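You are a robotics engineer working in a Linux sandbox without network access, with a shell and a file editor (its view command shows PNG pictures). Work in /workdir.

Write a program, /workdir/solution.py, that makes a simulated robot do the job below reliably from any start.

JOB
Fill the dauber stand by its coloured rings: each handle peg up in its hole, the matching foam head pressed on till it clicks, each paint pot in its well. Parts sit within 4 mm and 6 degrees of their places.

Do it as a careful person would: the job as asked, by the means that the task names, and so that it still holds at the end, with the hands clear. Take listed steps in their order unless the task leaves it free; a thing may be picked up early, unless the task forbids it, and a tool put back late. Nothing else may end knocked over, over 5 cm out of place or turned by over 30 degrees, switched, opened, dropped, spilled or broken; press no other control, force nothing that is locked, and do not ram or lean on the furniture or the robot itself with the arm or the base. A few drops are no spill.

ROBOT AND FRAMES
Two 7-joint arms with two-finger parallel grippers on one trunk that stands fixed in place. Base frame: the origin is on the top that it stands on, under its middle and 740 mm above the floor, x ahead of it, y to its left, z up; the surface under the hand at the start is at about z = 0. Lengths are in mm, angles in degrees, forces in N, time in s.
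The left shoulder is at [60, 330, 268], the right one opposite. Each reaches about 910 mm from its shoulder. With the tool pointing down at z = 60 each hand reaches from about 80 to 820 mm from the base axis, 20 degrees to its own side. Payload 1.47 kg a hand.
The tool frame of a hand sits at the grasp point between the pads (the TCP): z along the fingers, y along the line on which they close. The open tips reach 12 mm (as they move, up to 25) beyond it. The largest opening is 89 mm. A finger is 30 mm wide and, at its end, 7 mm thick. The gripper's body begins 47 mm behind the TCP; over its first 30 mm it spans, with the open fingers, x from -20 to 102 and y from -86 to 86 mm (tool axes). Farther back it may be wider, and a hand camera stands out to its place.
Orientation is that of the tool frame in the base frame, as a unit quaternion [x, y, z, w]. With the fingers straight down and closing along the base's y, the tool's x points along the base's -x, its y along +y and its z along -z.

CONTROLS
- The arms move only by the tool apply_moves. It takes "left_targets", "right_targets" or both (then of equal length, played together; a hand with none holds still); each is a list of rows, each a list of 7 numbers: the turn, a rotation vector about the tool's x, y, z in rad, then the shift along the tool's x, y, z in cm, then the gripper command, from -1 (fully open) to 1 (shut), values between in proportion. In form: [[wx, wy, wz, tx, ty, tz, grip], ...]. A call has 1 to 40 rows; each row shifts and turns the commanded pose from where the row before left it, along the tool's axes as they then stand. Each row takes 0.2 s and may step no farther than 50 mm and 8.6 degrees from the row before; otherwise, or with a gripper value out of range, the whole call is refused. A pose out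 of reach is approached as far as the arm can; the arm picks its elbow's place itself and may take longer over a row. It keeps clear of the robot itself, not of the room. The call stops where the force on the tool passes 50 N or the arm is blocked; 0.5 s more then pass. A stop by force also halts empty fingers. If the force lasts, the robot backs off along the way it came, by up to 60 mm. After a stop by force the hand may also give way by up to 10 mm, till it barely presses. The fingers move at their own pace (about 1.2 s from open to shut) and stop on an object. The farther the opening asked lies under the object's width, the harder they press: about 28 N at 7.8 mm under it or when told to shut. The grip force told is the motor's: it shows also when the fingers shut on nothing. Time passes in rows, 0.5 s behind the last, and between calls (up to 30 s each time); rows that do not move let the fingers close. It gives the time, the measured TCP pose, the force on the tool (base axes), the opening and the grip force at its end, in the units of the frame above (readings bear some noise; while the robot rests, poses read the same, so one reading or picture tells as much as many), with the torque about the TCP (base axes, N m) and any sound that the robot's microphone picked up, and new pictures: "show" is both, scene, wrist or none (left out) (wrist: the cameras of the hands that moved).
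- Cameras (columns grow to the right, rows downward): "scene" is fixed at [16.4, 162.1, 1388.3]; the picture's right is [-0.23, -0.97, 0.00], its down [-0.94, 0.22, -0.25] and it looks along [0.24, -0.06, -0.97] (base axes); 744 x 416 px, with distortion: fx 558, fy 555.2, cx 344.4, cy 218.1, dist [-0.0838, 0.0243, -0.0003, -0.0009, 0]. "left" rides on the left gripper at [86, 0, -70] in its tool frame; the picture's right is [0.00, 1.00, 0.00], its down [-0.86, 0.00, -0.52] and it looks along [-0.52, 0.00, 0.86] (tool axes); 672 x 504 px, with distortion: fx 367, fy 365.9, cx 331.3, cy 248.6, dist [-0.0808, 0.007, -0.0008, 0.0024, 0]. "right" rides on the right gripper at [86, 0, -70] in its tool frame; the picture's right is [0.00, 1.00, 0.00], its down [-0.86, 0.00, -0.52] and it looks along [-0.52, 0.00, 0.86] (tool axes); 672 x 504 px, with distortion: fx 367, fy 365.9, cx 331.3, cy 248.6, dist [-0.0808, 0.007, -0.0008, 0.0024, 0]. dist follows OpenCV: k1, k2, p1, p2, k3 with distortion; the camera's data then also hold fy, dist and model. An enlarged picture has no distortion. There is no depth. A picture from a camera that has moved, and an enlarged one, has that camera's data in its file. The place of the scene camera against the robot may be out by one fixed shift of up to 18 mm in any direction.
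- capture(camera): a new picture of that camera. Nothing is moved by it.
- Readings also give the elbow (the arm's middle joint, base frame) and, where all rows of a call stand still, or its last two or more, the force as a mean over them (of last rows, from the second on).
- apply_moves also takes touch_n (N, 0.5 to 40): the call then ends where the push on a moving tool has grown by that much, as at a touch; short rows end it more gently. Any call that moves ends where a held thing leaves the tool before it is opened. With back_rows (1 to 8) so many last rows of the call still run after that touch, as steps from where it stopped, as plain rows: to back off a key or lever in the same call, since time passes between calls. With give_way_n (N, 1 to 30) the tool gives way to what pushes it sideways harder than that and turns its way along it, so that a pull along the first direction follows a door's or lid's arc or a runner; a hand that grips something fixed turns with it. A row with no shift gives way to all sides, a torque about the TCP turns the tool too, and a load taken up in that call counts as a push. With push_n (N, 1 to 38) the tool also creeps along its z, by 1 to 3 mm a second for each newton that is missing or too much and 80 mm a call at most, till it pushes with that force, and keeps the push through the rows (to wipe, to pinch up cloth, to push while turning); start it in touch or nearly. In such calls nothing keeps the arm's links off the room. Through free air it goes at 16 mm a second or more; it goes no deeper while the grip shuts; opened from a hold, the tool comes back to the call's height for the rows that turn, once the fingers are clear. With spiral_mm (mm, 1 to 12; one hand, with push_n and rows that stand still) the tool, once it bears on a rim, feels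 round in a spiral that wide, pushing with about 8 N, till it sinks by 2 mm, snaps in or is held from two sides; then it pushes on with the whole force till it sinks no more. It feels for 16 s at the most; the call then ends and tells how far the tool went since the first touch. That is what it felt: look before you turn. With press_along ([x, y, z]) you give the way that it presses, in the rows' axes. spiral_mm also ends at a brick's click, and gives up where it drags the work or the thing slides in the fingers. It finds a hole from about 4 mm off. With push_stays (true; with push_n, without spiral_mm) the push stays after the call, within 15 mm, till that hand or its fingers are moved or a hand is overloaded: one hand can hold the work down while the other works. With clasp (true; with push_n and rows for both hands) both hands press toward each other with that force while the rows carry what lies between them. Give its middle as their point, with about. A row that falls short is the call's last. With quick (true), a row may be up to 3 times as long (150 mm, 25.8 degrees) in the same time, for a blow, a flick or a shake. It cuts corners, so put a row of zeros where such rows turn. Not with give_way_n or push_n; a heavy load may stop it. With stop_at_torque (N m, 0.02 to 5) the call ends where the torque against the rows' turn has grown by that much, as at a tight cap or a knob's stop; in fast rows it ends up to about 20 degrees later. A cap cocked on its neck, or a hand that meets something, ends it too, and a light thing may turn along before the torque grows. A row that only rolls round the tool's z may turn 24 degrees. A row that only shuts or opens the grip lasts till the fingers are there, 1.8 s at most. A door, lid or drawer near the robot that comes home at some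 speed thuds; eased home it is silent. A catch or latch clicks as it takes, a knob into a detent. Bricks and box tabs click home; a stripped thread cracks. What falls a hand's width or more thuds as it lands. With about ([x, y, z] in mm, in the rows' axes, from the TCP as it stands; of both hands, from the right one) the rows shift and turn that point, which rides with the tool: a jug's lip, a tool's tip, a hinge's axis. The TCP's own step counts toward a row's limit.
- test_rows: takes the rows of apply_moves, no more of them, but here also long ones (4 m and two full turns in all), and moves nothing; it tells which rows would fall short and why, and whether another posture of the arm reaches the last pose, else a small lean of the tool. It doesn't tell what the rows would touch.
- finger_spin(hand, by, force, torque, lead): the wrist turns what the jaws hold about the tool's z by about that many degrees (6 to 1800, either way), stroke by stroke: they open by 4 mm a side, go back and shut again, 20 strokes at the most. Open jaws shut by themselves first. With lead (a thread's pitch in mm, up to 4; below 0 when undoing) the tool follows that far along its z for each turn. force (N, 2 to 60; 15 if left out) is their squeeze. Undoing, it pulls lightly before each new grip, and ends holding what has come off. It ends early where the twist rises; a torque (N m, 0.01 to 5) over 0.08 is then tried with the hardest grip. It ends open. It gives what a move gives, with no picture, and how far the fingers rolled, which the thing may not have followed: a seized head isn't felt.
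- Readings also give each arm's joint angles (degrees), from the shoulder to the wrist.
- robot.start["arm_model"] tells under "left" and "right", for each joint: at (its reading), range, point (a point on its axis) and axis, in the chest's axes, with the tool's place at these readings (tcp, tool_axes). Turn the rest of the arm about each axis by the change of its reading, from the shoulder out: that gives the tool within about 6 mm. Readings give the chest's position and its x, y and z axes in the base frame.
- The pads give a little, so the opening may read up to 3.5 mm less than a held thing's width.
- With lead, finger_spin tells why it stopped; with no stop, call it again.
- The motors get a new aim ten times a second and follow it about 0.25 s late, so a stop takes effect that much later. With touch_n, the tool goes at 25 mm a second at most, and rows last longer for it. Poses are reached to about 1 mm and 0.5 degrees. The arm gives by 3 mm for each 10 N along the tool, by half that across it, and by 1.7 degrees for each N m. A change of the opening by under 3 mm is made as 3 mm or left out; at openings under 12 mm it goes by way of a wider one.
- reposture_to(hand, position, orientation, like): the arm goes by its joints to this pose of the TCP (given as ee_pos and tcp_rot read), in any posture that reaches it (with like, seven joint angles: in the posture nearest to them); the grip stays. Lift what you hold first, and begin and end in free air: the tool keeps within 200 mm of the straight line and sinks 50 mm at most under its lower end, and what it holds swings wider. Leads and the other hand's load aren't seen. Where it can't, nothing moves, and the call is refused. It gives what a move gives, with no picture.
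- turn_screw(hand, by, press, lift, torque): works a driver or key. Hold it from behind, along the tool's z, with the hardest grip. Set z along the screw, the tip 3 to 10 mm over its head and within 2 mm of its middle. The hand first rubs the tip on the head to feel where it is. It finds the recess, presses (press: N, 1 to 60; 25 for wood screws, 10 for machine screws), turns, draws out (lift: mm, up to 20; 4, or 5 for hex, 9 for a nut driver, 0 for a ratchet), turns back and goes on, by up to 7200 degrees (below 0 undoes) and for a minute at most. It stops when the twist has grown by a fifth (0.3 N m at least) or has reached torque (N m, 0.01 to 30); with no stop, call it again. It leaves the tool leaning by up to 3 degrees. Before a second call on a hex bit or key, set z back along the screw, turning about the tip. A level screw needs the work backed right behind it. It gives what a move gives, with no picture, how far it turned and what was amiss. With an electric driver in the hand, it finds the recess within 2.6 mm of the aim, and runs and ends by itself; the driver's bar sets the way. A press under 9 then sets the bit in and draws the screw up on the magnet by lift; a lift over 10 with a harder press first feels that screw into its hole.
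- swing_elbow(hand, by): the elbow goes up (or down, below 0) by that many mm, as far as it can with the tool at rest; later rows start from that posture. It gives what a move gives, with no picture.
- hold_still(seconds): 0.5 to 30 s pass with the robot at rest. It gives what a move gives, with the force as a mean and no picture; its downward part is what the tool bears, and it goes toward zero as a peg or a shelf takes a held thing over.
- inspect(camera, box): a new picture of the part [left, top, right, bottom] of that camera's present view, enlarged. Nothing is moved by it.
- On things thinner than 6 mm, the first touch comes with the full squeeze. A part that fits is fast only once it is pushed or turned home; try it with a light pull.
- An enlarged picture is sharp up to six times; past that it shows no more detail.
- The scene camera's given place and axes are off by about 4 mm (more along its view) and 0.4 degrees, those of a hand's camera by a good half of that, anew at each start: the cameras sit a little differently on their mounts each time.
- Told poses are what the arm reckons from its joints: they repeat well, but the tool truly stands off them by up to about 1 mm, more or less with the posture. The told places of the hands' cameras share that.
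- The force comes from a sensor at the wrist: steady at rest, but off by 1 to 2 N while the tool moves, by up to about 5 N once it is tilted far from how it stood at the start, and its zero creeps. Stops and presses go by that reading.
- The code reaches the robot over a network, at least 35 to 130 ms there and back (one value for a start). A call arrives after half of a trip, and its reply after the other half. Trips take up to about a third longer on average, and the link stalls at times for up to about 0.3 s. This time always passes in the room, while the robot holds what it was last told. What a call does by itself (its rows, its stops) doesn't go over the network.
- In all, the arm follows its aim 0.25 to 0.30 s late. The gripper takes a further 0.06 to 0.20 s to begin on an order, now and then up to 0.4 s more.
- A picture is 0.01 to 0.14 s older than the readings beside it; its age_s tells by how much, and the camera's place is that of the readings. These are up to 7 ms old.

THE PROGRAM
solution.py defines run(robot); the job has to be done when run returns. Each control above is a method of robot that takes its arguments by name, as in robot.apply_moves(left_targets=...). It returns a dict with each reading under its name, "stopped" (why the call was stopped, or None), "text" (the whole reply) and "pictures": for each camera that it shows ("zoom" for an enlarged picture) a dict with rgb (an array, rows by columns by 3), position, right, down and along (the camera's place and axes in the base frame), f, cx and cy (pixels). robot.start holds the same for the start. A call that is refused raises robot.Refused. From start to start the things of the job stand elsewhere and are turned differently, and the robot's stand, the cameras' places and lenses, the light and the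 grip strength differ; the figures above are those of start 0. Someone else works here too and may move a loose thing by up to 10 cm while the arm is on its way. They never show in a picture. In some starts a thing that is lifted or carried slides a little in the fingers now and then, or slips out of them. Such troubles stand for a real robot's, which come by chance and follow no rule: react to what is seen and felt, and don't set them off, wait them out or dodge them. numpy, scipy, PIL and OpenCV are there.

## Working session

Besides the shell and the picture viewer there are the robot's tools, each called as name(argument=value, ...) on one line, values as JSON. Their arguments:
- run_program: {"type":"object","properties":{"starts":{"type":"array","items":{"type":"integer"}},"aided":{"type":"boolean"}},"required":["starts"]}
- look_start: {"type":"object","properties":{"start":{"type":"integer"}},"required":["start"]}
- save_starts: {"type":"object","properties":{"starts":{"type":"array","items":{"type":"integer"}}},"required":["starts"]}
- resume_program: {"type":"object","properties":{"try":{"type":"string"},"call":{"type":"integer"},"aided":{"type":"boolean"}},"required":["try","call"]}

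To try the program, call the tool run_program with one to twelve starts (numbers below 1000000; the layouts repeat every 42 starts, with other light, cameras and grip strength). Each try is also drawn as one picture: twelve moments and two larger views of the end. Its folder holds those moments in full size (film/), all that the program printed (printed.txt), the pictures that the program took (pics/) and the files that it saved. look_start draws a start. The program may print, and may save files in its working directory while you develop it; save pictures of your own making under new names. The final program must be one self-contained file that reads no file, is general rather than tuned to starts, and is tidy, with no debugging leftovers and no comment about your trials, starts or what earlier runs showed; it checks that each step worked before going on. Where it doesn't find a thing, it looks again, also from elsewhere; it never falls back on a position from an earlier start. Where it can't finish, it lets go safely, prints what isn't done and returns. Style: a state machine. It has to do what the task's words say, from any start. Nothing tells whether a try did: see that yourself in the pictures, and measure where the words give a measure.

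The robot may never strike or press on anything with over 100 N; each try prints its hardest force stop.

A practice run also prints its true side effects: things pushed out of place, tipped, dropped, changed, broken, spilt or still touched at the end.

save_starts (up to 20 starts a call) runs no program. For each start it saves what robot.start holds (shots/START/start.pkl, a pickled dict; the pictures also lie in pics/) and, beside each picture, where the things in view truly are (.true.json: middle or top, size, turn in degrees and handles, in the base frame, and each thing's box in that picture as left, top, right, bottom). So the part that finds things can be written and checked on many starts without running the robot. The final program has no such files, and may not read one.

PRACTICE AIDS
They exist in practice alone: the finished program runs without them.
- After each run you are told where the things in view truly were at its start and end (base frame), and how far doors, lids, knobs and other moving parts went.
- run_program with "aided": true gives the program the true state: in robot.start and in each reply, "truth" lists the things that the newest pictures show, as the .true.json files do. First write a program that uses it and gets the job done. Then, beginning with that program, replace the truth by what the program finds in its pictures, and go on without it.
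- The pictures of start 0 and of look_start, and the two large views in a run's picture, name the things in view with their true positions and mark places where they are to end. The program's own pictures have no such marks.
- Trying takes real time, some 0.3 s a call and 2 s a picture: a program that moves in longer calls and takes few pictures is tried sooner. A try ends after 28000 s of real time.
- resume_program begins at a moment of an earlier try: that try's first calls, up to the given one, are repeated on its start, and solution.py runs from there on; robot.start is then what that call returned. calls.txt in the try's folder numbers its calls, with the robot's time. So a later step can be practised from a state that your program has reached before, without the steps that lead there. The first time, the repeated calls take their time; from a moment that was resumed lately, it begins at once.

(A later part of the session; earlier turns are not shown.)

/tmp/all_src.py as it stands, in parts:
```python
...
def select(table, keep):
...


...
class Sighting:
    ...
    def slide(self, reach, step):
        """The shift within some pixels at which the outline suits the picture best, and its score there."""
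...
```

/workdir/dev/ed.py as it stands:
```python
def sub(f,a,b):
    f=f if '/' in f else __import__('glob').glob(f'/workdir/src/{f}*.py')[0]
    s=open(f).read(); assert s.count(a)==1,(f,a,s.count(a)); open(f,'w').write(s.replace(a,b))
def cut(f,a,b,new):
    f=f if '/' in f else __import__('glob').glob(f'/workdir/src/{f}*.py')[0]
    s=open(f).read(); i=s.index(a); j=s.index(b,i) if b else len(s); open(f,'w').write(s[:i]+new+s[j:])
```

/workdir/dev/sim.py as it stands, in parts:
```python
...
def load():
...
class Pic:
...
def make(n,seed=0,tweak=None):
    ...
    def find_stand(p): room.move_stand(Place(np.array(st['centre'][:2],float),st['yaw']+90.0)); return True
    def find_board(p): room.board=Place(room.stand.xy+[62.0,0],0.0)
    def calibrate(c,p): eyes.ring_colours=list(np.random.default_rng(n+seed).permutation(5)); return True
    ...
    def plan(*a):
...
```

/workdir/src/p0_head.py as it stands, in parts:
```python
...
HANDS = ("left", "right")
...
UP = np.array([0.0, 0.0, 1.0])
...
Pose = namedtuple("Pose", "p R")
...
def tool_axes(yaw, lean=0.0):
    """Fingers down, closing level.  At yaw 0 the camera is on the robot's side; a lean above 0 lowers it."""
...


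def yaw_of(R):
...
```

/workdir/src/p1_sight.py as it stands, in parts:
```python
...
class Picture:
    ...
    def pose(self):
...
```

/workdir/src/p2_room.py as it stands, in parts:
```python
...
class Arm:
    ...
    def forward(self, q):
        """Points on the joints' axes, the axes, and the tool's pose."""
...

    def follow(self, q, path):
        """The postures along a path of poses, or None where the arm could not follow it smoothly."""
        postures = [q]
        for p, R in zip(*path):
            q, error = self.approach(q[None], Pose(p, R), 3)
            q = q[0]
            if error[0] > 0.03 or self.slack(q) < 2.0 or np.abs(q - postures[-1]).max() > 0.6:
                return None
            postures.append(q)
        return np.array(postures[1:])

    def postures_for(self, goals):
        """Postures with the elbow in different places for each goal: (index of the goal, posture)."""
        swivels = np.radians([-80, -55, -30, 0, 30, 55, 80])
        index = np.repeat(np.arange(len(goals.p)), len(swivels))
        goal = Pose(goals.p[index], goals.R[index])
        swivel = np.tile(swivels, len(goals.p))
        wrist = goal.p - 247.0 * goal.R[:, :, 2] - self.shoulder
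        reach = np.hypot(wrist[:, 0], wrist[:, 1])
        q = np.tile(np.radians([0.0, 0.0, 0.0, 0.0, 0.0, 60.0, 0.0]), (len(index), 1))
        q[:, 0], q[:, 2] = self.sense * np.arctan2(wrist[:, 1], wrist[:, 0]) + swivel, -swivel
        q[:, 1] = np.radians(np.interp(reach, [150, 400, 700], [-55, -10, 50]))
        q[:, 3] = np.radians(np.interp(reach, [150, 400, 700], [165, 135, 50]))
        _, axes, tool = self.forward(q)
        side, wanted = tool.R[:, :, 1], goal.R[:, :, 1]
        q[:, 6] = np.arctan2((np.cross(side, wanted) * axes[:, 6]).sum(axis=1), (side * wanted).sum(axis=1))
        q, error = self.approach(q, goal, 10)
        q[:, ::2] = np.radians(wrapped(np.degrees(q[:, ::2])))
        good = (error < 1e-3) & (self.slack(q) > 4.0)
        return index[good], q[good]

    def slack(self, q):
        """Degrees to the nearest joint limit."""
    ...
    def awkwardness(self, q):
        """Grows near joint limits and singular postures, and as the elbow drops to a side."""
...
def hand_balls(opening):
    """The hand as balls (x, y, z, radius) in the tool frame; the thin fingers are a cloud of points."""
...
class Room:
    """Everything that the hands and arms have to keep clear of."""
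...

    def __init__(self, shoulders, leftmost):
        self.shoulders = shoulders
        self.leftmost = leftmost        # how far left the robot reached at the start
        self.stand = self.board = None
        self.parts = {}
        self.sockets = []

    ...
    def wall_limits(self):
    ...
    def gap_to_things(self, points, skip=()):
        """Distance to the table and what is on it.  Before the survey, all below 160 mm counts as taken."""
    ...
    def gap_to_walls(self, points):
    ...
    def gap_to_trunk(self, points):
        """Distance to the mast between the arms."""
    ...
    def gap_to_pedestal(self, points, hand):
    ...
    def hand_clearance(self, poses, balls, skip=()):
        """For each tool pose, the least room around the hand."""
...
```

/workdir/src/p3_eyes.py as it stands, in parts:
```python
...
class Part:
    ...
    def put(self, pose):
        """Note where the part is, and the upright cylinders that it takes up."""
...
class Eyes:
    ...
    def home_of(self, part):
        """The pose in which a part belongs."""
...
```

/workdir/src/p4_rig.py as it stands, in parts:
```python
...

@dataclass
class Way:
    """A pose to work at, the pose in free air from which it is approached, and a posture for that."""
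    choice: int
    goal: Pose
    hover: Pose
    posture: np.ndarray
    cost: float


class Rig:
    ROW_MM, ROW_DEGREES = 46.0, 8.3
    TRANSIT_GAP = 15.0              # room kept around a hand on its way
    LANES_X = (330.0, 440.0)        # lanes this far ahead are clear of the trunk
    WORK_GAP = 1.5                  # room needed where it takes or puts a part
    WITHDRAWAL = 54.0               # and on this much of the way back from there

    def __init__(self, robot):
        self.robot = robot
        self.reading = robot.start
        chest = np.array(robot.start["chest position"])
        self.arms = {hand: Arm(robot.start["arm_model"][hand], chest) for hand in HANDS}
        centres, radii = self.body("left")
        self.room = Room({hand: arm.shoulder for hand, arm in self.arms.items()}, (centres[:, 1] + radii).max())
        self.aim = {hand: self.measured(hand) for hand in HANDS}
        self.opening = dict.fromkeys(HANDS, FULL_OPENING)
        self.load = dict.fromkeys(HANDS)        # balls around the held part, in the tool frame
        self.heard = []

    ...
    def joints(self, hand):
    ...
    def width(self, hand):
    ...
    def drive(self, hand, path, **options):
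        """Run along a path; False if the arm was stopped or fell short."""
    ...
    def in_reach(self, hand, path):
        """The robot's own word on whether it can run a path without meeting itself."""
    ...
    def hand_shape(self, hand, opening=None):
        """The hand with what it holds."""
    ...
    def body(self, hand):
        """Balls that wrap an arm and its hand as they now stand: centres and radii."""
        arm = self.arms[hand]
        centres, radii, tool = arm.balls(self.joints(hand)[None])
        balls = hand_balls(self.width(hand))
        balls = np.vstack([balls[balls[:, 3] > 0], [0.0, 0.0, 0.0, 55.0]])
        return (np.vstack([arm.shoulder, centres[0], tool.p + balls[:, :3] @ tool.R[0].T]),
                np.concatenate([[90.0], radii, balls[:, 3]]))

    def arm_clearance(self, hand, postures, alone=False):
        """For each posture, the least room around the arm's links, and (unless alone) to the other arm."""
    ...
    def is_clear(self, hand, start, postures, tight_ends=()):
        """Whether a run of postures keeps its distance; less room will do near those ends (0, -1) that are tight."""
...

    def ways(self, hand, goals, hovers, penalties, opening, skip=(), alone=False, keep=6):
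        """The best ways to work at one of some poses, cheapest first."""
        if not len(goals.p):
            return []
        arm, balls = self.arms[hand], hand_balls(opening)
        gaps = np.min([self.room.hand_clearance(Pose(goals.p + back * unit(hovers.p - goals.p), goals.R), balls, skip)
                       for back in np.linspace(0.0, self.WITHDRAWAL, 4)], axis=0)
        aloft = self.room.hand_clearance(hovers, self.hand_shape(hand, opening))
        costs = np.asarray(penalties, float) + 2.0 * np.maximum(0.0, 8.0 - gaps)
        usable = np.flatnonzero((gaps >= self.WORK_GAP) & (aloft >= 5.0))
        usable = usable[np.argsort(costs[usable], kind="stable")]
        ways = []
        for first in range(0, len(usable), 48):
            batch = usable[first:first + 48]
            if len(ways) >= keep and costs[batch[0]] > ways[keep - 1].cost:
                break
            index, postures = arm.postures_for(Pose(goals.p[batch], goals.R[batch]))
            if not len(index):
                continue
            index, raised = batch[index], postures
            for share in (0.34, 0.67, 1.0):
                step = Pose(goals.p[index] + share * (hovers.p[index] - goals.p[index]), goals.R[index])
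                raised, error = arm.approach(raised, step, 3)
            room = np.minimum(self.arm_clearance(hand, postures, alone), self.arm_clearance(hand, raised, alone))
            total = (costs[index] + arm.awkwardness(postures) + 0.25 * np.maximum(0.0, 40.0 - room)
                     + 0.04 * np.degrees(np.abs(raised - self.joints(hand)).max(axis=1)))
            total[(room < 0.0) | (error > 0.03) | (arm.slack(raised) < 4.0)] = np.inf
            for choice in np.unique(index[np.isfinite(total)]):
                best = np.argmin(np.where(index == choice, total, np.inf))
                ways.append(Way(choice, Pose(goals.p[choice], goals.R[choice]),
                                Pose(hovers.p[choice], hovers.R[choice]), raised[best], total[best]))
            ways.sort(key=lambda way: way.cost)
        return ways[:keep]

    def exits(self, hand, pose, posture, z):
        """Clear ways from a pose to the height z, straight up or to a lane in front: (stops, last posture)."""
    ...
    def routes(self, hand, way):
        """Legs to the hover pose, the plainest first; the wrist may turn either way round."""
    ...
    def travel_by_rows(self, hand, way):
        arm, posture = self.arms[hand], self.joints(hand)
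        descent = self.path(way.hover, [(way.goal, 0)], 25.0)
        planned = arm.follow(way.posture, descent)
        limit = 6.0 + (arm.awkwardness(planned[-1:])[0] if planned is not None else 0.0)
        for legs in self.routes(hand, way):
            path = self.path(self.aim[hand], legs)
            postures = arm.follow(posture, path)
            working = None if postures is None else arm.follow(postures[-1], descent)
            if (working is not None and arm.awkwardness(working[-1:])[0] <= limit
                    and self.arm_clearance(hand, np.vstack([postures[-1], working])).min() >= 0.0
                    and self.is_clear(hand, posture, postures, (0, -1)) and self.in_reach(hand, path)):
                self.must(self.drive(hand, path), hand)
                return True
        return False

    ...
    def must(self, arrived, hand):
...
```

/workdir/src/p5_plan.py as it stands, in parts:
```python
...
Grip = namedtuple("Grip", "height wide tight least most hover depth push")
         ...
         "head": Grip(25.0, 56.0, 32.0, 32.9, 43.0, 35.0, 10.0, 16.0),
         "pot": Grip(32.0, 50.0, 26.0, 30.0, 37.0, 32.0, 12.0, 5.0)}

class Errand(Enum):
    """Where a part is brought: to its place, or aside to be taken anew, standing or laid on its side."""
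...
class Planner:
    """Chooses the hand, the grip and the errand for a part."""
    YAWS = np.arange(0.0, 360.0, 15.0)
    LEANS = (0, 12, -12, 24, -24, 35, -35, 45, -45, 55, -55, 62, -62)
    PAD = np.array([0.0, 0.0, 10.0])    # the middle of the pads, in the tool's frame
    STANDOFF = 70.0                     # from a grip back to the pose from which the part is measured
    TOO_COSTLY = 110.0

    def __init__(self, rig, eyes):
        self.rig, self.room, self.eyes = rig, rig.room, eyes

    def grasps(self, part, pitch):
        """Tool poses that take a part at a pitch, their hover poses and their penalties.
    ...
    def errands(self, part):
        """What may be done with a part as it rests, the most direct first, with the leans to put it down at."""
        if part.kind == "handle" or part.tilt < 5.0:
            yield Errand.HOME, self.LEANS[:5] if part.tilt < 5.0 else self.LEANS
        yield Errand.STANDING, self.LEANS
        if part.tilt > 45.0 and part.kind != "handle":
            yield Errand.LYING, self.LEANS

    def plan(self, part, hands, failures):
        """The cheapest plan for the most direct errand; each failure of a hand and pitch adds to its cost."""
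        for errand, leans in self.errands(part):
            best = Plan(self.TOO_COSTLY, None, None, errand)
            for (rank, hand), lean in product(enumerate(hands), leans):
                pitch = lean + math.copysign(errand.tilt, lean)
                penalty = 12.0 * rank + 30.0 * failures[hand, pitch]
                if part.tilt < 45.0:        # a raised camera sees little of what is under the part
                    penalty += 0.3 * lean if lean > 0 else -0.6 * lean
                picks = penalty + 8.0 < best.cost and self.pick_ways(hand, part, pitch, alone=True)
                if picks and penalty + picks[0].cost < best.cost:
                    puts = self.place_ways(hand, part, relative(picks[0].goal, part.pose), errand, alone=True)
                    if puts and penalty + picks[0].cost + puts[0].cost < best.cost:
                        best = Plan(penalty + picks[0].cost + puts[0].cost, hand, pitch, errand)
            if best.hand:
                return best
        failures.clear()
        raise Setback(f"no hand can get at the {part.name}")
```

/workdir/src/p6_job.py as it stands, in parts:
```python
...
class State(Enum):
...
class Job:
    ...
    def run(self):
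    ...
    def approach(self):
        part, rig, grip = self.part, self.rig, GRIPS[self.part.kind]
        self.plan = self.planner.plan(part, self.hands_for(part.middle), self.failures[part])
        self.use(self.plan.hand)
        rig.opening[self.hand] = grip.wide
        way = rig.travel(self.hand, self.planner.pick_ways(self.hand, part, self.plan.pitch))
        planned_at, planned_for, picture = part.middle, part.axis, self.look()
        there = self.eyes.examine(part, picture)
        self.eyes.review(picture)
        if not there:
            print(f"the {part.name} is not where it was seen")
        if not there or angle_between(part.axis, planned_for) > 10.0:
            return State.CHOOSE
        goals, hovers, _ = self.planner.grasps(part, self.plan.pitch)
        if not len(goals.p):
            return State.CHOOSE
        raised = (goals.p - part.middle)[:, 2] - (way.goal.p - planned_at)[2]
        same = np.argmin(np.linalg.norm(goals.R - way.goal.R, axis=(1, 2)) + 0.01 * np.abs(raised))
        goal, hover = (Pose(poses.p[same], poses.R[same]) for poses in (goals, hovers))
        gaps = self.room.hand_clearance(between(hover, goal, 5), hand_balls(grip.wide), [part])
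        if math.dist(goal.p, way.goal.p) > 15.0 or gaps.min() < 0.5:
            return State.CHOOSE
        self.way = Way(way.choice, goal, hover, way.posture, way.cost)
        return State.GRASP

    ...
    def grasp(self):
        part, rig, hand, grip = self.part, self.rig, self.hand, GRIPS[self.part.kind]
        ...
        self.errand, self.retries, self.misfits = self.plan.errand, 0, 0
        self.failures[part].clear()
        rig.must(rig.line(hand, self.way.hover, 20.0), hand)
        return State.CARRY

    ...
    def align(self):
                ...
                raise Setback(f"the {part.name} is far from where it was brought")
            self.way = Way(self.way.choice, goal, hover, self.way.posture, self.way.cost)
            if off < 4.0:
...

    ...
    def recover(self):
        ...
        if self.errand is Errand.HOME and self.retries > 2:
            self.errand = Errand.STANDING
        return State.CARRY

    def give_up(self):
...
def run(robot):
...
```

```bash
cd /workdir/dev; export OMP_NUM_THREADS=1; (timeout 500 python d1.py 6 > /tmp/d6.out 2>&1 &) ; timeout 500 python d1.py 1 > /tmp/d1.out 2>&1; sleep 20; cat /tmp/d6.out /tmp/d1.out; cat d3.py
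```

```text
pink pot left 3 q [-13.   8.  22. 127.  19.  61.  43.] [446. 203. 115.] yaw -135
  up OK hand [ 54.  82.  89. 107.  88.] arm [ 86. 106. 107. 108. 108.]
 way 17 [288. 108.  56.] 0 [ 83. -24. -36. 166. -65.  35. -77.]
    [(150, 0, 6), (200, 0, 6), (230, 0, 6), (290, 0, 6), (360, 0, 6)]
    direct follow@15/17 e0.02 [ -5. -44.  75. 168.  62.  24. 185.]
    up blocked hand [ 6. 10. 10. 17. 43.] arm [ 36.  -2. -31. -48. -58.]
    up blocked hand [ 6. 11. 12. 24. 50.] arm [ 36.  -2. -25. -34. -34.]
 way 17 [288. 107.  56.] 15 [ 92. -22. -39. 162. -59.  43. -64.]
    [(150, 0, 6), (200, 0, 6), (230, 0, 6), (290, 0, 6), (360, 0, 6)]
    direct follow@15/19 e0.02 [ -8. -41.  73. 168.  61.  22. 180.]
    up blocked hand [ 6. 10. 10. 17. 43.] arm [ 55.  18.  -9. -26. -36.]
    up blocked hand [ 6. 11. 12. 24. 49.] arm [ 55.  11. -17. -33. -39.]
red pot right 0 q [45. 31. -5. 98. 35. 46. 92.] [493. 124. 114.] yaw 105
  up OK hand [ 53.  82.  89. 107.  88.] arm [ 85. 129. 131. 131. 131.]
from sim import *
np.set_printoptions(precision=0,suppress=True,linewidth=200)
f,job=make(int(sys.argv[1])); rig=job.rig; room=job.room; pl=job.planner; name=sys.argv[2]
p0=pl.plan
def plan(part,hands,fl):
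    if part.name!=name: return p0(part,hands,fl)
    print(part.name,part.middle,part.axis*100,'home',job.eyes.home_of(part).p,'walls',room.wall_limits())
    for errand,leans in pl.errands(part):
      for h in hands:
        s=''
        for lean in leans:
            pitch=lean+math.copysign(errand.tilt,lean); g,hv,_=pl.grasps(part,pitch)
            gap=room.hand_clearance(g,hand_balls(GRIPS[part.kind].wide),[part]).max() if len(g.p) else np.nan
            picks=pl.pick_ways(h,part,pitch,True); puts=len(g.p) and pl.place_ways(h,part,relative(Pose(g.p[0],g.R[0]),part.pose),errand,True)
            s+=f" {pitch:.0f}:g{gap:.0f}/{round(picks[0].cost) if picks else '-'}/{round(puts[0].cost) if puts else '-'}"
        print(errand.name,h,s)
    sys.exit()
pl.plan=plan; job.run()
```

```bash
cd /workdir; cp -r src src_old3; cat > /tmp/e1.py <<'EOF'
from ed import *
sub('p4','''        centres, radii = self.body("left")
        self.room = Room({hand: arm.shoulder for hand, arm in self.arms.items()}, (centres[:, 1] + radii).max())
''','''        centres, radii = self.body("left")
        leftmost = max((centres[:, 1] + radii).max(), self.arms["left"].shoulder[1] + 90.0)
        self.room = Room({hand: arm.shoulder for hand, arm in self.arms.items()}, leftmost)
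''')
sub('p4','''        arm = self.arms[hand]
        centres, radii, tool = arm.balls(self.joints(hand)[None])
        balls = hand_balls(self.width(hand))
        balls = np.vstack([balls[balls[:, 3] > 0], [0.0, 0.0, 0.0, 55.0]])
        return (np.vstack([arm.shoulder, centres[0], tool.p + balls[:, :3] @ tool.R[0].T]),
                np.concatenate([[90.0], radii, balls[:, 3]]))
''','''        centres, radii, tool = self.arms[hand].balls(self.joints(hand)[None])
        balls = hand_balls(self.width(hand))
        balls = np.vstack([balls[balls[:, 3] > 0], [0.0, 0.0, 0.0, 55.0]])
        return np.vstack([centres[0], tool.p + balls[:, :3] @ tool.R[0].T]), np.append(radii, balls[:, 3])
''')
cut('p4','''            index, raised = batch[index], postures''','''            for choice in np.unique''','''            index, raised = batch[index], postures
            for share in (0.34, 0.67, 1.0):
                step = Pose(goals.p[index] + share * (hovers.p[index] - goals.p[index]), goals.R[index])
                raised, error = arm.approach(raised, step, 3)
            leeway = np.clip(self.FREE_Z - step.p[:, 2], 0.0, None)[:, None] * UP
            left, _ = arm.approach(arm.approach(raised, Pose(step.p + leeway / 2, step.R), 2)[0],
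                                   Pose(step.p + leeway, step.R), 3)
            room, above = (self.arm_clearance(hand, np.vstack([postures, raised]), alone).reshape(2, -1).min(axis=0),
                           self.arm_clearance(hand, left, alone))
            total = (costs[index] + np.maximum(arm.awkwardness(postures), arm.awkwardness(left))
                     + 0.25 * np.maximum(0.0, 40.0 - room) + 40.0 * (above < 0.0)
                     + 0.04 * np.degrees(np.abs(raised - self.joints(hand)).max(axis=1)))
            total[(room < 0.0) | (error > 0.03) | (arm.slack(raised) < 4.0)] = np.inf
''')
sub('p4','''    WORK_GAP = 1.5  ''','''    FREE_Z = 190.0                  # from this height on, a hand passes over everything
    WORK_GAP = 1.5  ''')
sub('p5','''self.LEANS[:5] if part.tilt < 5.0 else self.LEANS''','''self.LEANS[:8] if part.tilt < 5.0 else self.LEANS''')
sub('p6','''            self.errand = Errand.STANDING
        return State.CARRY''','''            self.errand = Errand.STANDING
            self.failures[self.part][self.plan.hand, self.plan.pitch] += 2
        return State.CARRY''')
sub('p6','''        self.failures[part].clear()
''','')
EOF
PYTHONPATH=dev python /tmp/e1.py; cd dev; OMP_NUM_THREADS=1 timeout 570 python sim.py 1 5 6 11 13 14 15 17 29 24
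```

```text
1 t 444 rep 3 cpu 38 l12 l0 l0 l0 l0 l12 l0 l24 r0 r24 r24 r24 r-62S r24 l24 l0S r24
5 t 419 rep 2 cpu 31 l12 l0 l0 l0 l0 l0 l12 r0 r12 l12 l24 r24 r24 r24 l24 r24
      3x [red pot] carry: no way for the left hand
6 t 424 rep 3 cpu 43 l12 l0 l0 l12 l12 r0 r12 r0 r35 r35S r12 r24 r24 r24 l24 l-62S l24
11 t 422 rep 4 cpu 70 l12 l0 l0 l24 l24 r0 l35 l12 r12 l35 l45 r24 r12 r24 l12 r-12 r-24 r24 r0 r24 l24 l12 l-12 r12 r0 l12 l24
      4x [green handle] approach: no way for the left hand
      4x [red handle] approach: no way for the left hand
      1x [purple head] approach: no way for the left hand
      1x [pink head] approach: no way for the left hand
      1x [white head] approach: no way for the left hand
      1x [red handle] approach: no way for the right hand
13 t 574 rep 4 cpu 68 l0 l0 l0 l12 l12 r0 r24 r24 r0 r12 r24 r24 r-55S l24 l24 l24 l24 r0S r0S r0S r0S r0S r0S r0S r0S r0S r0S r0S
      6x [white pot] carry: no way for the left hand
      1x [] Not done: white pot
14 t 395 rep 3 cpu 29 l12 l0 l0 l0 l0 l0 l0 l12 r0 r24 r24 r24 r24 r24 l24
15 t 558 rep 2 cpu 86 l12 l0 l0 l0 l0 l0 l12 r12 r12 r24 r24 r24 r24 l0S l0S l0S l0S l0S l0S l0S l0S l0S l0S l0S l0S l0S l0S l24
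      1x [] Not done: pink pot
17 t 463 rep 7 cpu 50 l0 l0 l0 l12 l24 r0 r24 r0 r12 r-55S r24 r24 r24 r0S l24 l24 r24 l24
      1x [] a view is left out: no way for the left hand
      3x [white pot] carry: no way for the right hand
29 t 393 rep 1 cpu 36 l12 l0 l12 l24 l24 r12 r24 r12 r24 r24 r24 r24 r24 l24 l24
24 t 390 rep 3 cpu 33 l12 l0 l0 l0 l0 l0 l35 r0 r12 r24 r24 r24 r24 l24 l24
```

```bash
cd /workdir/dev; export OMP_NUM_THREADS=1; (timeout 500 python d1.py 13 > /tmp/a.out 2>&1; timeout 500 python d3.py 13 "white pot" >> /tmp/a.out 2>&1;  timeout 500 python d1.py 5 >> /tmp/a.out 2>&1 ) & timeout 500 python d3.py 15 "pink pot" > /tmp/b.out 2>&1; timeout 500 python d1.py 11 >> /tmp/b.out 2>&1; timeout 500 python d1.py 17 >> /tmp/b.out 2>&1; wait; cat /tmp/a.out /tmp/b.out
```

```text
white pot left 2 q [63. 49. -4. 67. 30. 61. 91.] [ 333. -317.  114.] yaw -135
  up OK hand [ 32.  50.  82. 102.  88.] arm [64. 51. 44. 40. 40.]
 way 66 [ 288. -197.   56.] -15 [ 60.  24.  13. 114. -45.  37. -89.]
    [(150, 1, 1), (200, 1, 1), (230, 0, 1), (290, 0, 3), (360, 0, 2)]
    direct follow@9/15 e0.01 [102.  31. -35. 114.  30.  19. 173.]
    up blocked hand [ 6. 10. 10. 17. 43.] arm [ 20.  -2. -19. -33. -61.]
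    up blocked hand [ 6. 11. 12. 24. 49.] arm [20. 11. 10. -5. -9.]
 way 69 [ 288. -198.   56.] 0 [ 62.  27.  13. 108. -42.  46. -77.]
    [(150, 1, 1), (200, 1, 1), (230, 0, 1), (290, 0, 3), (360, 0, 2)]
    direct follow@10/17 e0.01 [107.  34. -40. 113.  29.  21. 183.]
    up blocked hand [ 6. 10. 10. 17. 43.] arm [  2.  -9. -27. -36. -64.]
    up blocked hand [ 6. 11. 12. 24. 50.] arm [  2.   6.   3.  -9. -10.]
white pot [ 362. -523.   17.] [-23.  97.   0.] home [ 292. -198.   15.] walls [705. 490.]
STANDING right  0:gnan/-/- 12:gnan/-/- -12:gnan/-/- 24:gnan/-/- -24:gnan/-/- 35:g12/39/14 -35:g-26/-/15 45:g12/27/20 -45:g-4/-/15 55:g12/23/- -55:g12/16/16 62:g13/21/- -62:g13/16/17
STANDING left  0:gnan/-/- 12:gnan/-/- -12:gnan/-/- 24:gnan/-/- -24:gnan/-/- 35:g12/-/20 -35:g-26/-/17 45:g12/-/26 -45:g-4/-/17 55:g12/-/- -55:g12/-/19 62:g13/-/- -62:g13/-/20
LYING right  89:g14/11/18 101:g11/12/19 -101:g11/10/20 113:g13/15/19 -113:g13/14/20 124:g13/18/20 -124:g13/18/21 134:g8/27/26 -134:g12/23/22 144:g-15/-/- -144:g12/29/23 151:g-31/-/- -151:g12/33/25
LYING left  89:g14/-/24 101:g11/-/24 -101:g11/-/24 113:g13/-/25 -113:g13/-/24 124:g13/-/27 -124:g13/-/24 134:g8/-/31 -134:g12/-/25 144:g-15/-/- -144:g12/-/26 151:g-31/-/- -151:g12/-/27
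red pot left 3 q [ 67.   8. -82. 137. -20.  50. -61.] [419. 499. 115.] yaw 120
  up follow@0/4 e0.15 [ 73.   9. -88. 135. -20.  54. -63.]
 way 15 [288. 115.  56.] 15 [ 89. -23. -38. 163. -60.  43. -64.]
    [(150, 2, 0), (200, 2, 0), (230, 2, 0), (290, 3, 0), (360, 3, 0)]
    direct follow@0/13 e0.11 [ 67.  10. -78. 144. -21.  44. -64.]
    up OK hand [ 6. 10. 10. 17. 43.] arm [ 49.  57.  71.  91. 112.]
    up OK hand [ 6. 11. 12. 24. 49.] arm [ 49.  62.  85. 113. 113.]
 way 16 [288. 116.  56.] 0 [ 81. -26. -35. 167. -66.  35. -78.]
    [(150, 2, 0), (200, 2, 0), (230, 2, 0), (290, 3, 0), (360, 3, 0)]
    direct follow@0/15 e0.09 [ 64.  12. -76. 143. -19.  44. -66.]
    up OK hand [ 6. 10. 10. 17. 43.] arm [30. 36. 52. 72. 96.]
    up OK hand [ 6. 11. 12. 24. 50.] arm [ 30.  46.  74. 107. 114.]
pink pot [494. 320.  32.] [  0.   0. 100.] home [292. 308.  15.] walls [705. 740.]
HOME left  0:g20/1/- 12:g17/2/- -12:g17/2/- 24:g15/4/- -24:g15/4/- 35:g14/6/- -35:g14/7/- 45:g13/13/-
HOME right  0:g20/-/- 12:g17/-/- -12:g17/-/- 24:g15/17/- -24:g15/13/- 35:g14/21/- -35:g14/17/- 45:g13/27/-
STANDING left  0:g20/1/11 12:g17/2/11 -12:g17/2/11 24:g15/4/12 -24:g15/4/12 35:g14/6/11 -35:g14/7/14 45:g13/13/15 -45:g13/11/15 55:g-7/-/- -55:g13/16/17 62:g-22/-/- -62:g13/19/18
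STANDING right  0:g20/-/14 12:g17/-/14 -12:g17/-/13 24:g15/17/14 -24:g15/13/13 35:g14/21/17 -35:g14/17/15 45:g13/27/20 -45:g13/19/16 55:g-7/-/- -55:g13/23/17 62:g-22/-/- -62:g13/27/18
green handle left 6 q [-48. -13. 105. 124.  15.  54. 123.] [297. -70. 164.] yaw -105
  up follow@0/3 e0.03 [-37.  -5.  95. 120.   5.  60. 130.]
 way 7 [209. 224. 101.] 180 [  3. -38.  18. 157.  18.  84.  10.]
    [(150, 6, 6), (200, 6, 6), (230, 6, 0), (290, 6, 0), (360, 6, 0)]
    direct follow@0/12 e0.07 [-27.  18.  88. 131. -22.  49. 144.]
    up OK hand [41. 60. 60.] arm [49. 48. 47.]
    up OK hand [41. 59. 48. 39.] arm [49. 41. 33. 26.]
 way 7 [209. 225. 101.] -165 [  1. -42.  16. 159.  21.  84.  20.]
    [(150, 6, 6), (200, 6, 6), (230, 6, 0), (290, 6, 0), (360, 6, 0)]
    direct follow@0/11 e0.08 [-31.  21.  92. 132. -24.  48. 146.]
    up OK hand [41. 46. 46.] arm [50. 49. 49.]
    up OK hand [41. 46. 46. 44.] arm [50. 43. 36. 32.]
None left 0 q [  4. -24.  20. 139.  19.  64. -96.] [367. 144. 226.] yaw 70
  up OK hand [105. 110. 126.] arm [18. 17. 17.]
```

```bash
cd /workdir/dev; cat > d4.py <<'EOF'
from sim import *
np.set_printoptions(precision=0,suppress=True,linewidth=200)
n=int(sys.argv[1]); f,job=make(n); rig=job.rig; room=job.room; pl=job.planner; eyes=job.eyes
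eyes.find_stand(0); eyes.find_board(0); eyes.calibrate(0,0)
print('stand',room.stand,'shoulders',room.shoulders,'walls',room.wall_limits()); print(np.degrees(rig.arms['left'].limits).T)
for k in ('handle','head'):
    for c in range(5):
        p=room.parts[k,c]; p.put(eyes.home_of(p)); p.placed=True
for slot in map(int,sys.argv[2:]):
  part=room.parts['pot',eyes.ring_colours[slot]]; part.put(eyes.home_of(part)); print('well',part.pose.p)
  for lean in (12,18,24,35,45,55,-24,-35,-45,-55):
    g,hv,_=pl.grasps(part,lean); hv=Pose(g.p+32*UP,g.R); s=''
    gaps=np.min([room.hand_clearance(Pose(g.p+b*UP,g.R),hand_balls(50),[part]) for b in (0,18,36,54)],axis=0)
    for i in np.flatnonzero(gaps>-1):
        s+=f" {yaw_of(g.R[i]):.0f}:g{gaps[i]:.0f}"
        for h in HANDS:
            _,q=rig.arms[h].postures_for(Pose(g.p[i:i+1],g.R[i:i+1]))
            s+='/'+(f"{rig.arm_clearance(h,q,True).max():.0f}" if len(q) else '-')
    print(lean,s)
  part.pillars=[]
EOF
export OMP_NUM_THREADS=1; python d4.py 15 4 3 2; python d4.py 13 1 0; python d4.py 29 3 4; grep -n "PROFILES" -A22 ../src/p1_sight.py | head -50
```

```text
stand Place(xy=array([318., 180.]), yaw=0.0) shoulders {'left': array([ 60., 330., 268.]), 'right': array([  60., -330.,  268.])} walls [705. 740.]
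[[-175. -116. -175.   -3. -175.  -95. -175.]
 [ 175.  118.  175.  181.  175.  178.  175.]]
well [292. 308.  15.]
12 
18  -0:g1/-/14 15:g2/-/21 -15:g2/-/15
24  -0:g2/-/-11 15:g2/-/-0 -15:g2/-/-9
35  -0:g-1/-/-53 15:g1/-/-32 -15:g1/-/-49
45  30:g-0/-/-5 45:g-1/-/43 -45:g-1/-/-
55 
-24 
-35  165:g1/-/-49 180:g-1/-/-53 -165:g1/-/-32
-45  135:g-1/-/- -150:g-0/-/-5 -135:g-1/-/43
-55  -150:g0/-/-3
well [292. 244.  15.]
12 
18  -0:g1/-/35 15:g2/-/48 -15:g2/-/29
24  -0:g2/-/14 15:g2/-/33 -15:g2/-/4
35  -0:g1/-/-19 15:g1/-/13 -15:g1/-/-38
45  -0:g0/-/-40 15:g0/-/5 30:g-0/-17/52 45:g-1/23/73 -45:g-1/-/-56
55 
-24 
-35  165:g1/-/-38 180:g1/-/-19 -165:g1/-/13
-45  135:g-1/-/-56 180:g0/-/-40 -165:g0/-/5 -150:g-0/-17/52 -135:g-1/23/73
-55  -165:g0/-/3 -150:g0/3/56
well [292. 180.  15.]
12 
18  -0:g1/-4/70 15:g2/8/64 -15:g2/-12/62
24  -0:g2/-10/57 15:g2/4/60 -15:g2/-15/40
35  -0:g1/-13/32 15:g1/-1/50 -15:g1/-/3
45  -0:g0/-/18 15:g0/1/43 30:g-0/39/38 45:g-1/59/46 -45:g-1/-/-34 -30:g-0/-/-45 -15:g0/-/-22
55 
-24 
-35  165:g1/-/3 180:g1/-13/32 -165:g1/-1/50
-45  135:g-1/-/-34 150:g-0/-/-45 165:g0/-/-22 180:g0/-/18 -165:g0/1/43 -150:g-0/39/38 -135:g-1/59/46
-55  150:g-1/-/-73 165:g0/-/-40 180:g0/-/12 -165:g0/15/66 -150:g0/38/38
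stand Place(xy=array([318., -70.]), yaw=0.0) shoulders {'left': array([ 60., 330., 268.]), 'right': array([  60., -330.,  268.])} walls [705. 490.]
[[-175. -116. -175.   -3. -175.  -95. -175.]
 [ 175.  118.  175.  181.  175.  178.  175.]]
well [ 292. -134.   15.]
12 
18  -0:g1/70/26 15:g2/75/17 -15:g2/65/39
24  -0:g2/67/22 15:g2/67/15 -15:g2/61/37
35  -0:g1/57/15 15:g1/42/11 -15:g1/53/37
45  -0:g0/61/12 15:g0/19/-8 30:g-0/-11/- 45:g-1/-16/- -45:g-1/56/60 -30:g-0/44/58 -15:g0/39/42
55 
-24 
-35  165:g1/53/37 180:g1/56/15 -165:g1/42/11
-45  135:g-1/56/60 150:g-0/44/58 165:g0/39/42 180:g0/61/12 -165:g0/19/-8 -150:g-0/-11/- -135:g-1/-16/-
-55  150:g0/25/25 165:g0/33/33 180:g0/57/23 -165:g0/4/-14 -150:g0/-36/-
well [ 292. -198.   15.]
12 
18  -0:g1/62/-15 15:g2/51/- -15:g2/65/-3
24  -0:g2/44/- 15:g2/28/- -15:g2/60/-9
35  -0:g1/17/- 15:g1/-10/- -15:g1/52/-16
45  -0:g0/1/- 15:g0/-38/- 30:g-0/-55/- 45:g-1/-36/- -45:g-1/45/49 -30:g-0/36/23 -15:g0/48/-15
55 
-24 
-35  165:g1/52/-16 180:g1/17/- -165:g1/-10/-
-45  135:g-1/45/50 150:g-0/36/23 165:g0/48/-15 180:g0/1/- -165:g0/-38/- -150:g-0/-55/- -135:g-1/-36/-
-55  150:g0/48/42 165:g0/49/-1 180:g0/-6/- -165:g-1/-57/-
stand Place(xy=array([268., -20.]), yaw=0.0) shoulders {'left': array([ 60., 330., 268.]), 'right': array([  60., -330.,  268.])} walls [655. 540.]
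[[-175. -116. -175.   -3. -175.  -95. -175.]
 [ 175.  118.  175.  181.  175.  178.  175.]]
well [242.  44.  15.]
12 
18  -0:g1/70/72 15:g2/74/67 -15:g2/58/76
24  -0:g2/67/67 15:g2/67/63 -15:g2/55/67
35  -0:g1/58/58 15:g1/59/58 -15:g1/51/64
45  -0:g0/24/24 15:g0/20/20 30:g-0/32/32 45:g-1/52/51 -45:g-1/23/26 -30:g-0/31/50 -15:g0/43/43
55 
-24 
-35  165:g1/51/64 180:g1/58/58 -165:g1/59/58
-45  135:g-1/23/26 150:g-0/31/50 165:g0/43/43 180:g0/24/24 -165:g0/20/20 -150:g-0/32/32 -135:g-1/52/51
-55  150:g0/23/41 165:g0/23/23 -150:g0/-0/-0
well [242. 108.  15.]
12 
18  -0:g1/20/73 15:g2/35/69 -15:g2/8/76
24  -0:g2/17/67 15:g2/36/64 -15:g2/2/67
35  -0:g1/14/60 15:g1/42/56 -15:g1/-3/48
45  -0:g0/17/44 15:g0/36/36 30:g-0/33/33 45:g-1/47/47 -45:g-1/-/-32 -30:g-0/-/-7 -15:g0/-10/35
55 
-24 
-35  165:g1/-3/48 180:g1/14/60 -165:g1/42/56
-45  135:g-1/-/-32 150:g-0/-/-7 165:g0/-10/35 180:g0/17/44 -165:g0/36/36 -150:g-0/33/33 -135:g-1/47/47
-55  150:g0/-/-23 165:g0/-9/29 180:g0/31/36 -165:g0/5/5 -150:g0/-2/-2
9:PROFILES = {
10-    "pot": [(0, 0, OWN), (0.01, 15.8, OWN), (1.2, 16.9, OWN), (12, 17.1, WHITE), (30.3, 17, ANY), (33.1, 16.9, BLACK),
11-            (44.3, 16.9, BLACK), (45, 16, BLACK), (45.01, 11.6, OWN), (45.02, 0, OWN)],
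12-    "head": [(0.02, 0, ANY), (0.01, 4, WHITE), (0, 16.6, WHITE), (12, 16.6, WHITE), (12.01, 15, OWN), (15.9, 19.7, OWN),
13-             (21, 20.3, OWN), (30.1, 20.3, OWN), (34.4, 18.2, OWN), (39.1, 14.5, OWN), (41.9, 9.3, OWN), (42.5, 0, OWN)],
14-    "handle": [(0, 0, OWN), (0.01, 5.9, OWN), (80, 5.9, WOOD), (80.01, 10, WOOD), (86, 10, WOOD), (86.01, 4, WOOD),
15-               (96, 3.8, WOOD), (96.01, 0, WOOD)],
16-}
17:PROFILES["handle in socket"] = [(0, 0, BROWN), (0.01, 15.8, BROWN), (23.8, 15.9, BROWN), (23.81, 5.9, OWN),
18:                                *PROFILES["handle"][2:]]
19-
20-Edges = namedtuple("Edges", "points across inner outer")    # `across` points from the inner side to the outer
21-Outline = namedtuple("Outline", "edges patches materials")  # patches are spots well inside, of these materials
22-
23-
24-def ramp(x, zero, one):
25-    return np.clip((x - zero) / (one - zero), 0.0, 1.0)
26-
27-
28-def select(table, keep):
29-    return type(table)(*(column[keep] for column in table))
30-
31-
32-class Solid:
33-    """A solid of revolution about its z axis, made of conical bands."""
34-    SPACING = 2.6
35-
36-    def __init__(self, profile, colour):
37-        self.heights, self.radii, materials = np.array(profile, float).T
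38-        self.materials = np.append(np.where(materials == OWN, colour, materials)[:-1].astype(int), BACKGROUND)
39-        self.slopes = np.diff(self.radii) / np.diff(self.heights)
40-        self.length, self.radius = self.heights.max(), self.radii.max()
```

```bash
cd /workdir; cat > /tmp/e1.py <<'EOF'
from ed import *
sub('p5','Grip(32.0, 50.0','Grip(35.0, 50.0')
sub('p5','LEANS = (0, 12, -12, 24, -24, 35,','LEANS = (0, 12, -12, 18, 24, -24, 35,')
sub('p5','self.LEANS[:8] if','self.LEANS[:7] if')
sub('p5','''                    penalty += 0.3 * lean if lean > 0 else -0.6 * lean
''','''                    penalty += max(0.3 * lean, 1.5 * (lean - 20.0), -0.6 * lean)
''')
sub('p5','''        # a raised camera sees little of what is under the part''','''        # a very low or a raised camera sees little of what is under the part''')
cut('p4','''            index, raised = batch[index], postures''','''            for choice in np.unique''','''            index = batch[index]
            goal, hover = select(goals, index), select(hovers, index)
            postures = arm.slide(postures, goal, hover)
            total = (costs[index] + self.strain(hand, postures, goal, hover, alone)
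                     + 0.04 * np.degrees(np.abs(postures - self.joints(hand)).max(axis=1)))
''')
sub('p4','''                ways.append(Way(choice, Pose(goals.p[choice], goals.R[choice]),
                                Pose(hovers.p[choice], hovers.R[choice]), raised[best], total[best]))''','''                ways.append(Way(select(goals, choice), select(hovers, choice), postures[best], total[best]))''')
sub('p4','''    choice: int
''','')
sub('p4','''    def ways(self''','''    def strain(self, hand, postures, goals, hovers, alone=False):
        """How ill some postures at the hover poses suit the work below and the way up; infinite if not at all."""
        arm = self.arms[hand]
        above = Pose(np.maximum(hovers.p, [-np.inf, -np.inf, self.FREE_Z]), hovers.R)
        stages = np.vstack([arm.slide(postures, hovers, goals), postures, arm.slide(postures, hovers, above)])
        errors = np.linalg.norm(arm.forward(stages)[2].p - np.vstack([goals.p, hovers.p, above.p]), axis=1)
        room = np.where((errors < 3.0) & (arm.slack(stages) > 3.0), self.arm_clearance(hand, stages, alone), -1.0)
        room, awkwardness = room.reshape(3, -1), arm.awkwardness(stages).reshape(3, -1)
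        least = room[:2].min(axis=0)
        strain = awkwardness.max(axis=0) + 0.25 * np.maximum(0.0, 40.0 - least) + 30.0 * (room[2] < 0.0)
        return np.where(least < 0.0, np.inf, strain)

    def ways(self''')
cut('p4','''        descent = self.path(way.hover, [(way.goal, 0)], 25.0)''','''                self.must(self.drive(hand, path), hand)''','''        goal, hover = select(way.goal, None), select(way.hover, None)
        limit = self.strain(hand, way.posture[None], goal, hover)[0] + 8.0
        for legs in self.routes(hand, way):
            path = self.path(self.aim[hand], legs)
            postures = arm.follow(posture, path)
            if (postures is not None and self.strain(hand, postures[-1:], goal, hover)[0] < limit
                    and self.is_clear(hand, posture, postures, (0, -1)) and self.in_reach(hand, path)):
''')
sub('p2','''    def follow(self, q, path):''','''    def slide(self, q, starts, ends):
        """The postures after a straight shift of the tool."""
        for share in (0.34, 0.67, 1.0):
            q, _ = self.approach(q, Pose(starts.p + share * (ends.p - starts.p), ends.R), 2)
        return q

    def follow(self, q, path):''')
sub('p6','Way(way.choice, goal, hover, way.posture, way.cost)','way._replace(goal=goal, hover=hover)')
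sub('p6','Way(self.way.choice, goal, hover, self.way.posture, self.way.cost)','self.way._replace(goal=goal, hover=hover)')
cut('p4','@dataclass\nclass Way','class Rig','''# A pose to work at, the pose in free air from which it is approached, and a posture for that.
Way = namedtuple("Way", "goal hover posture cost")


''')
sub('p6','''        goal, hover = (Pose(poses.p[same], poses.R[same]) for poses in (goals, hovers))''','''        goal, hover = select(goals, same), select(hovers, same)''')
sub('p4','arm.postures_for(Pose(goals.p[batch], goals.R[batch]))','arm.postures_for(select(goals, batch))')
sub('p2','''        goal = Pose(goals.p[index], goals.R[index])''','''        goal = select(goals, index)''')
EOF
PYTHONPATH=dev python /tmp/e1.py; cd dev; OMP_NUM_THREADS=1 timeout 570 python sim.py 1 5 6 11 13 14 15 17 29 24
```

```text
1 t 447 rep 4 cpu 48 l12 l0 l0 l0 l0 l12 l0 l24 r0 r24 r18 r24 r-62S r24 l18 l0S r18
5 t 394 rep 2 cpu 32 l12 l0 l0 l0 l0 l0 l12 r0 r0 l12 l18 r18 r24 r18 l24
6 t 422 rep 1 cpu 40 l12 l0 l0 l12 l12 r0 r12 r0 r24 r35S r12 r18 r24 r24 l18 l-62S l24
11 t 413 rep 6 cpu 41 l12 l0 l0 l18 l24 r12 r24 l24 r12 r24 r24 r18 r24 l18 l24
13 t 450 rep 2 cpu 57 l0 l0 l0 l12 l12 r0 r18 r24 r0 r12 r18 r24 r-62S l24 l24 l24 l18 l35
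      9x [white pot] carry: no way for the left hand
      1x [] Not done: white pot
14 t 397 rep 3 cpu 32 l12 l0 l0 l0 l0 l0 l0 l12 r0 r18 r18 r24 r24 r18 l18
15 t 388 rep 2 cpu 35 l12 l0 l0 l0 l0 l0 l12 r12 r18 r24 r24 r18 r24 r18 l18
17 t 435 rep 4 cpu 49 l0 l0 l0 l18 l18 r0 r18 r0 r12 r-55S r0 r18 r24 r0S l18 l24 r18
      1x [] a view is left out: no way for the left hand
29 t 390 rep 3 cpu 34 l12 l0 l12 l24 l24 r12 r18 r12 r24 r24 r24 r24 r24 l18 l24
24 t 389 rep 3 cpu 31 l12 l0 l0 l0 l0 l0 l35 r0 r12 r24 r24 r18 r18 l18 l24
```

```bash
cd /workdir/dev; cat > d1.py <<'EOF'
from sim import *
import sim
np.set_printoptions(precision=0,suppress=True,linewidth=200)
f,job=make(int(sys.argv[1]),int(os.environ.get('SEED',0))); rig=job.rig; room=job.room; skip=[int(sys.argv[2]) if len(sys.argv)>2 else 0]
t0=rig.travel
def blame(h,q):
    c,r,_=rig.arms[h].balls(q[None]); c=c[0]; o=HANDS[h=='left']; th,tr=rig.body(o)
    g={'things':room.gap_to_things(c)-10-r,'trunk':room.gap_to_trunk(c)-r,'walls':room.gap_to_walls(c)-r,'ped':room.gap_to_pedestal(c,o)-r,'other':(np.linalg.norm(c[:,None]-th,axis=-1)-tr).min(axis=1)-r-10}
    k=min(g,key=lambda k:g[k].min()); return f"{k}#{g[k].argmin()} {g[k].min():.0f} at {c[g[k].argmin()]}"
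def why(h,q,path,ends=(0,)):
    arm=rig.arms[h]; P=arm.follow(q,path)
    if P is None:
        for k,(p,R) in enumerate(zip(*path)):
            q2,e=arm.approach(q[None],Pose(p,R),3); q2=q2[0]
            if e[0]>.03 or arm.slack(q2)<2 or np.abs(q2-q).max()>.6: return f'follow@{k}/{len(path.p)} e{e[0]:.2f} {np.degrees(q2)}'
            q=q2
    P=np.vstack([q,P]); ok=rig.is_clear(h,q,P[1:],ends); a=rig.arm_clearance(h,P)
    return f"{'OK' if ok else 'blocked'} hand {room.hand_clearance(arm.forward(P)[2],rig.hand_shape(h))} arm {a} {blame(h,P[a.argmin()])}"
def travel(h,ways):
    try: return t0(h,ways)
    except Setback:
        skip[0]-=1
        if skip[0]>=0: raise
        o=HANDS[h=='left']
        print(job.part and job.part.name,h,len(ways),'q',np.degrees(rig.joints(h)),rig.aim[h].p,'yaw',round(yaw_of(rig.aim[h].R)),'other',np.degrees(rig.joints(o)),rig.aim[o].p)
        a=rig.aim[h]; print('  up',why(h,rig.joints(h),rig.path(a,[(Pose(np.append(a.p[:2],max(a.p[2]+1,290)),a.R),0)])))
        for w in ways[:2]:
            print(' way',round(w.cost),w.goal.p,round(yaw_of(w.goal.R)),np.degrees(w.posture))
            print('   ',[(z,len(list(rig.exits(h,w.hover,w.posture,z))),len(list(rig.exits(h,rig.aim[h],rig.joints(h),z)))) for z in (150,200,230,290,360)])
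            a=w.hover
            print('    direct',why(h,rig.joints(h),rig.path(rig.aim[h],[(a,0)]),(0,-1)))
            for R in (a.R,tool_axes(yaw_of(a.R))): print('    up',why(h,w.posture,rig.path(a,[(Pose(np.append(a.p[:2],230),R),0)])))
        sys.exit()
rig.travel=travel; job.run()
EOF
export OMP_NUM_THREADS=1; python d1.py 13 & python d4.py 13 0 > /tmp/a.out; python d4.py 15 4 >> /tmp/a.out; wait; cat /tmp/a.out
```

```text
white pot left 1 q [ 31.  60.  52.  68. -23.  59. 117.] [ 333. -317.  117.] yaw -135 other [-105.  -40.   46.  124.   28.   87. -158.] [ 330. -560.  320.]
  up OK hand [ 33.  51.  82. 100. 101.] arm [88. 88. 89. 78. 69.] other#6 69 at [ 358. -111.  494.]
 way 59 [ 288. -197.   59.] -15 [ 59.  24.  13. 114. -44.  37. -90.]
    [(150, 1, 2), (200, 0, 1), (230, 0, 1), (290, 0, 3), (360, 0, 2)]
    direct follow@6/15 e0.00 [ 36.  33.  32. 108. -25.  22. 183.]
    up blocked hand [ 6. 10. 10. 15. 40.] arm [ 14.  -9. -26. -40. -69.] other#8 -69 at [ 191. -171.  455.]
    up blocked hand [ 6. 11. 13. 24. 48.] arm [ 14.   4.   2. -13. -17.] other#7 -17 at [ 265. -125.  477.]
stand Place(xy=array([318., -70.]), yaw=0.0) shoulders {'left': array([ 60., 330., 268.]), 'right': array([  60., -330.,  268.])} walls [705. 490.]
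[[-175. -116. -175.   -3. -175.  -95. -175.]
 [ 175.  118.  175.  181.  175.  178.  175.]]
well [ 292. -198.   15.]
12 
18  -0:g2/62/-15 15:g2/51/- -15:g2/67/-4
24  -0:g5/44/- 15:g2/28/- -15:g2/63/-9
35  -0:g4/17/- 15:g1/-10/- 30:g-1/-20/- 45:g-1/-9/- -45:g-1/45/44 -30:g-1/45/13 -15:g1/45/-17
45  -0:g3/1/- 15:g3/-38/- 30:g3/-55/- 45:g-1/-36/- -45:g-1/48/52 -30:g3/39/22 -15:g3/38/-17
55  -0:g1/-6/- 15:g-1/-57/- -30:g1/50/40 -15:g1/49/-3
-24  165:g-1/63/-9 180:g-1/44/- -165:g-1/28/-
-35  135:g-1/45/43 150:g-1/45/13 165:g1/45/-17 180:g4/17/- -165:g1/-10/- -150:g-1/-20/- -135:g-1/-9/-
-45  135:g-1/48/52 150:g3/39/22 165:g3/38/-17 180:g3/1/- -165:g3/-38/- -150:g3/-55/- -135:g-1/-36/-
-55  150:g3/50/40 165:g3/49/-4 180:g3/-6/- -165:g-1/-57/-
stand Place(xy=array([318., 180.]), yaw=0.0) shoulders {'left': array([ 60., 330., 268.]), 'right': array([  60., -330.,  268.])} walls [705. 740.]
[[-175. -116. -175.   -3. -175.  -95. -175.]
 [ 175.  118.  175.  181.  175.  178.  175.]]
well [292. 308.  15.]
12 
18  -0:g2/-/14 15:g2/-/21 -15:g2/-/15
24  -0:g5/-/-11 15:g2/-/-0 -15:g2/-/-9
35  -0:g-1/-/-53 15:g1/-/-32 30:g-1/-/2 45:g-1/-/40 -45:g-1/-/- -30:g-1/-/-50 -15:g1/-/-49
45  30:g3/-/-5 45:g-1/-/43 -45:g-1/-/-
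55  30:g1/-/-3
-24  165:g-1/-/-9 180:g-1/-/-11 -165:g-1/-/-0
-35  135:g-1/-/- 150:g-1/-/-50 165:g1/-/-49 180:g-1/-/-53 -165:g1/-/-32 -150:g-1/-/2 -135:g-1/-/40
-45  135:g-1/-/- -150:g3/-/-5 -135:g-1/-/43
-55  -150:g3/-/-3
```

View /workdir/start0/pics/000_scene.png

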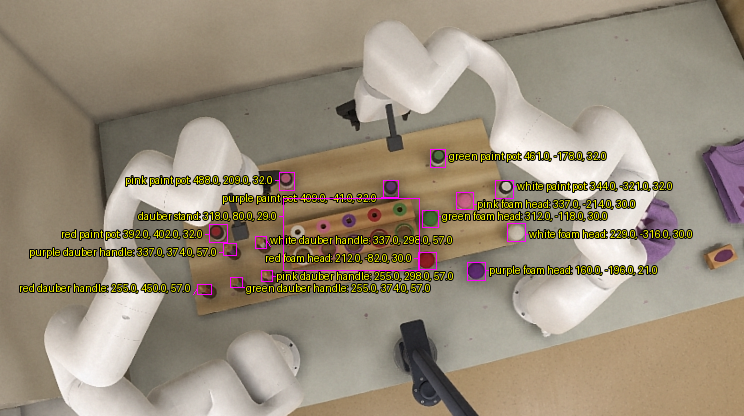

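```bash
cd /workdir; ls runs runs/* | head -60; ls shots | wc -l; ls shots/13/pics
```

```text
runs:
002_start1
005_start0
006_start5
007_start0
008_start0
008_start42
008_start84
009_start1
009_start10
009_start19
009_start22
009_start34
009_start6
009_start7
009_start8
010_start0
011_start0
012_start1
012_start10
012_start19
012_start6
013_start10
014_start0
015_start0

runs/002_start1:
pics

runs/005_start0:
calls.txt
film
film.png
log.pkl
pics
printed.txt
solution.py

runs/006_start5:
calls.txt
film
film.png
log.pkl
pics
printed.txt
solution.py

runs/007_start0:
calls.txt
film
film.png
log.pkl
pics
printed.txt
solution.py

runs/008_start0:
calls.txt
film
film.png
60
000_left.json
000_left.png
000_left.true.json
000_right.json
000_right.png
000_right.true.json
000_scene.json
000_scene.png
000_scene.true.json
```

```bash
cd /workdir; python - <<'EOF'
import pickle,numpy as np,cv2
T=[]
for n in range(42):
    im=pickle.load(open(f'shots/{n}/start.pkl','rb'))['pictures']['scene']['rgb']
    t=cv2.resize(np.ascontiguousarray(im[:,-330:]),(198,250),interpolation=cv2.INTER_AREA); cv2.putText(t,str(n),(2,14),0,.5,(255,0,0),2); T.append(t)
T+=[T[0]*0]*3
cv2.imwrite('/tmp/m.png',np.vstack([np.hstack(T[i:i+9]) for i in range(0,45,9)])[:,:,::-1])
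EOF
```

```text
(no output)
```

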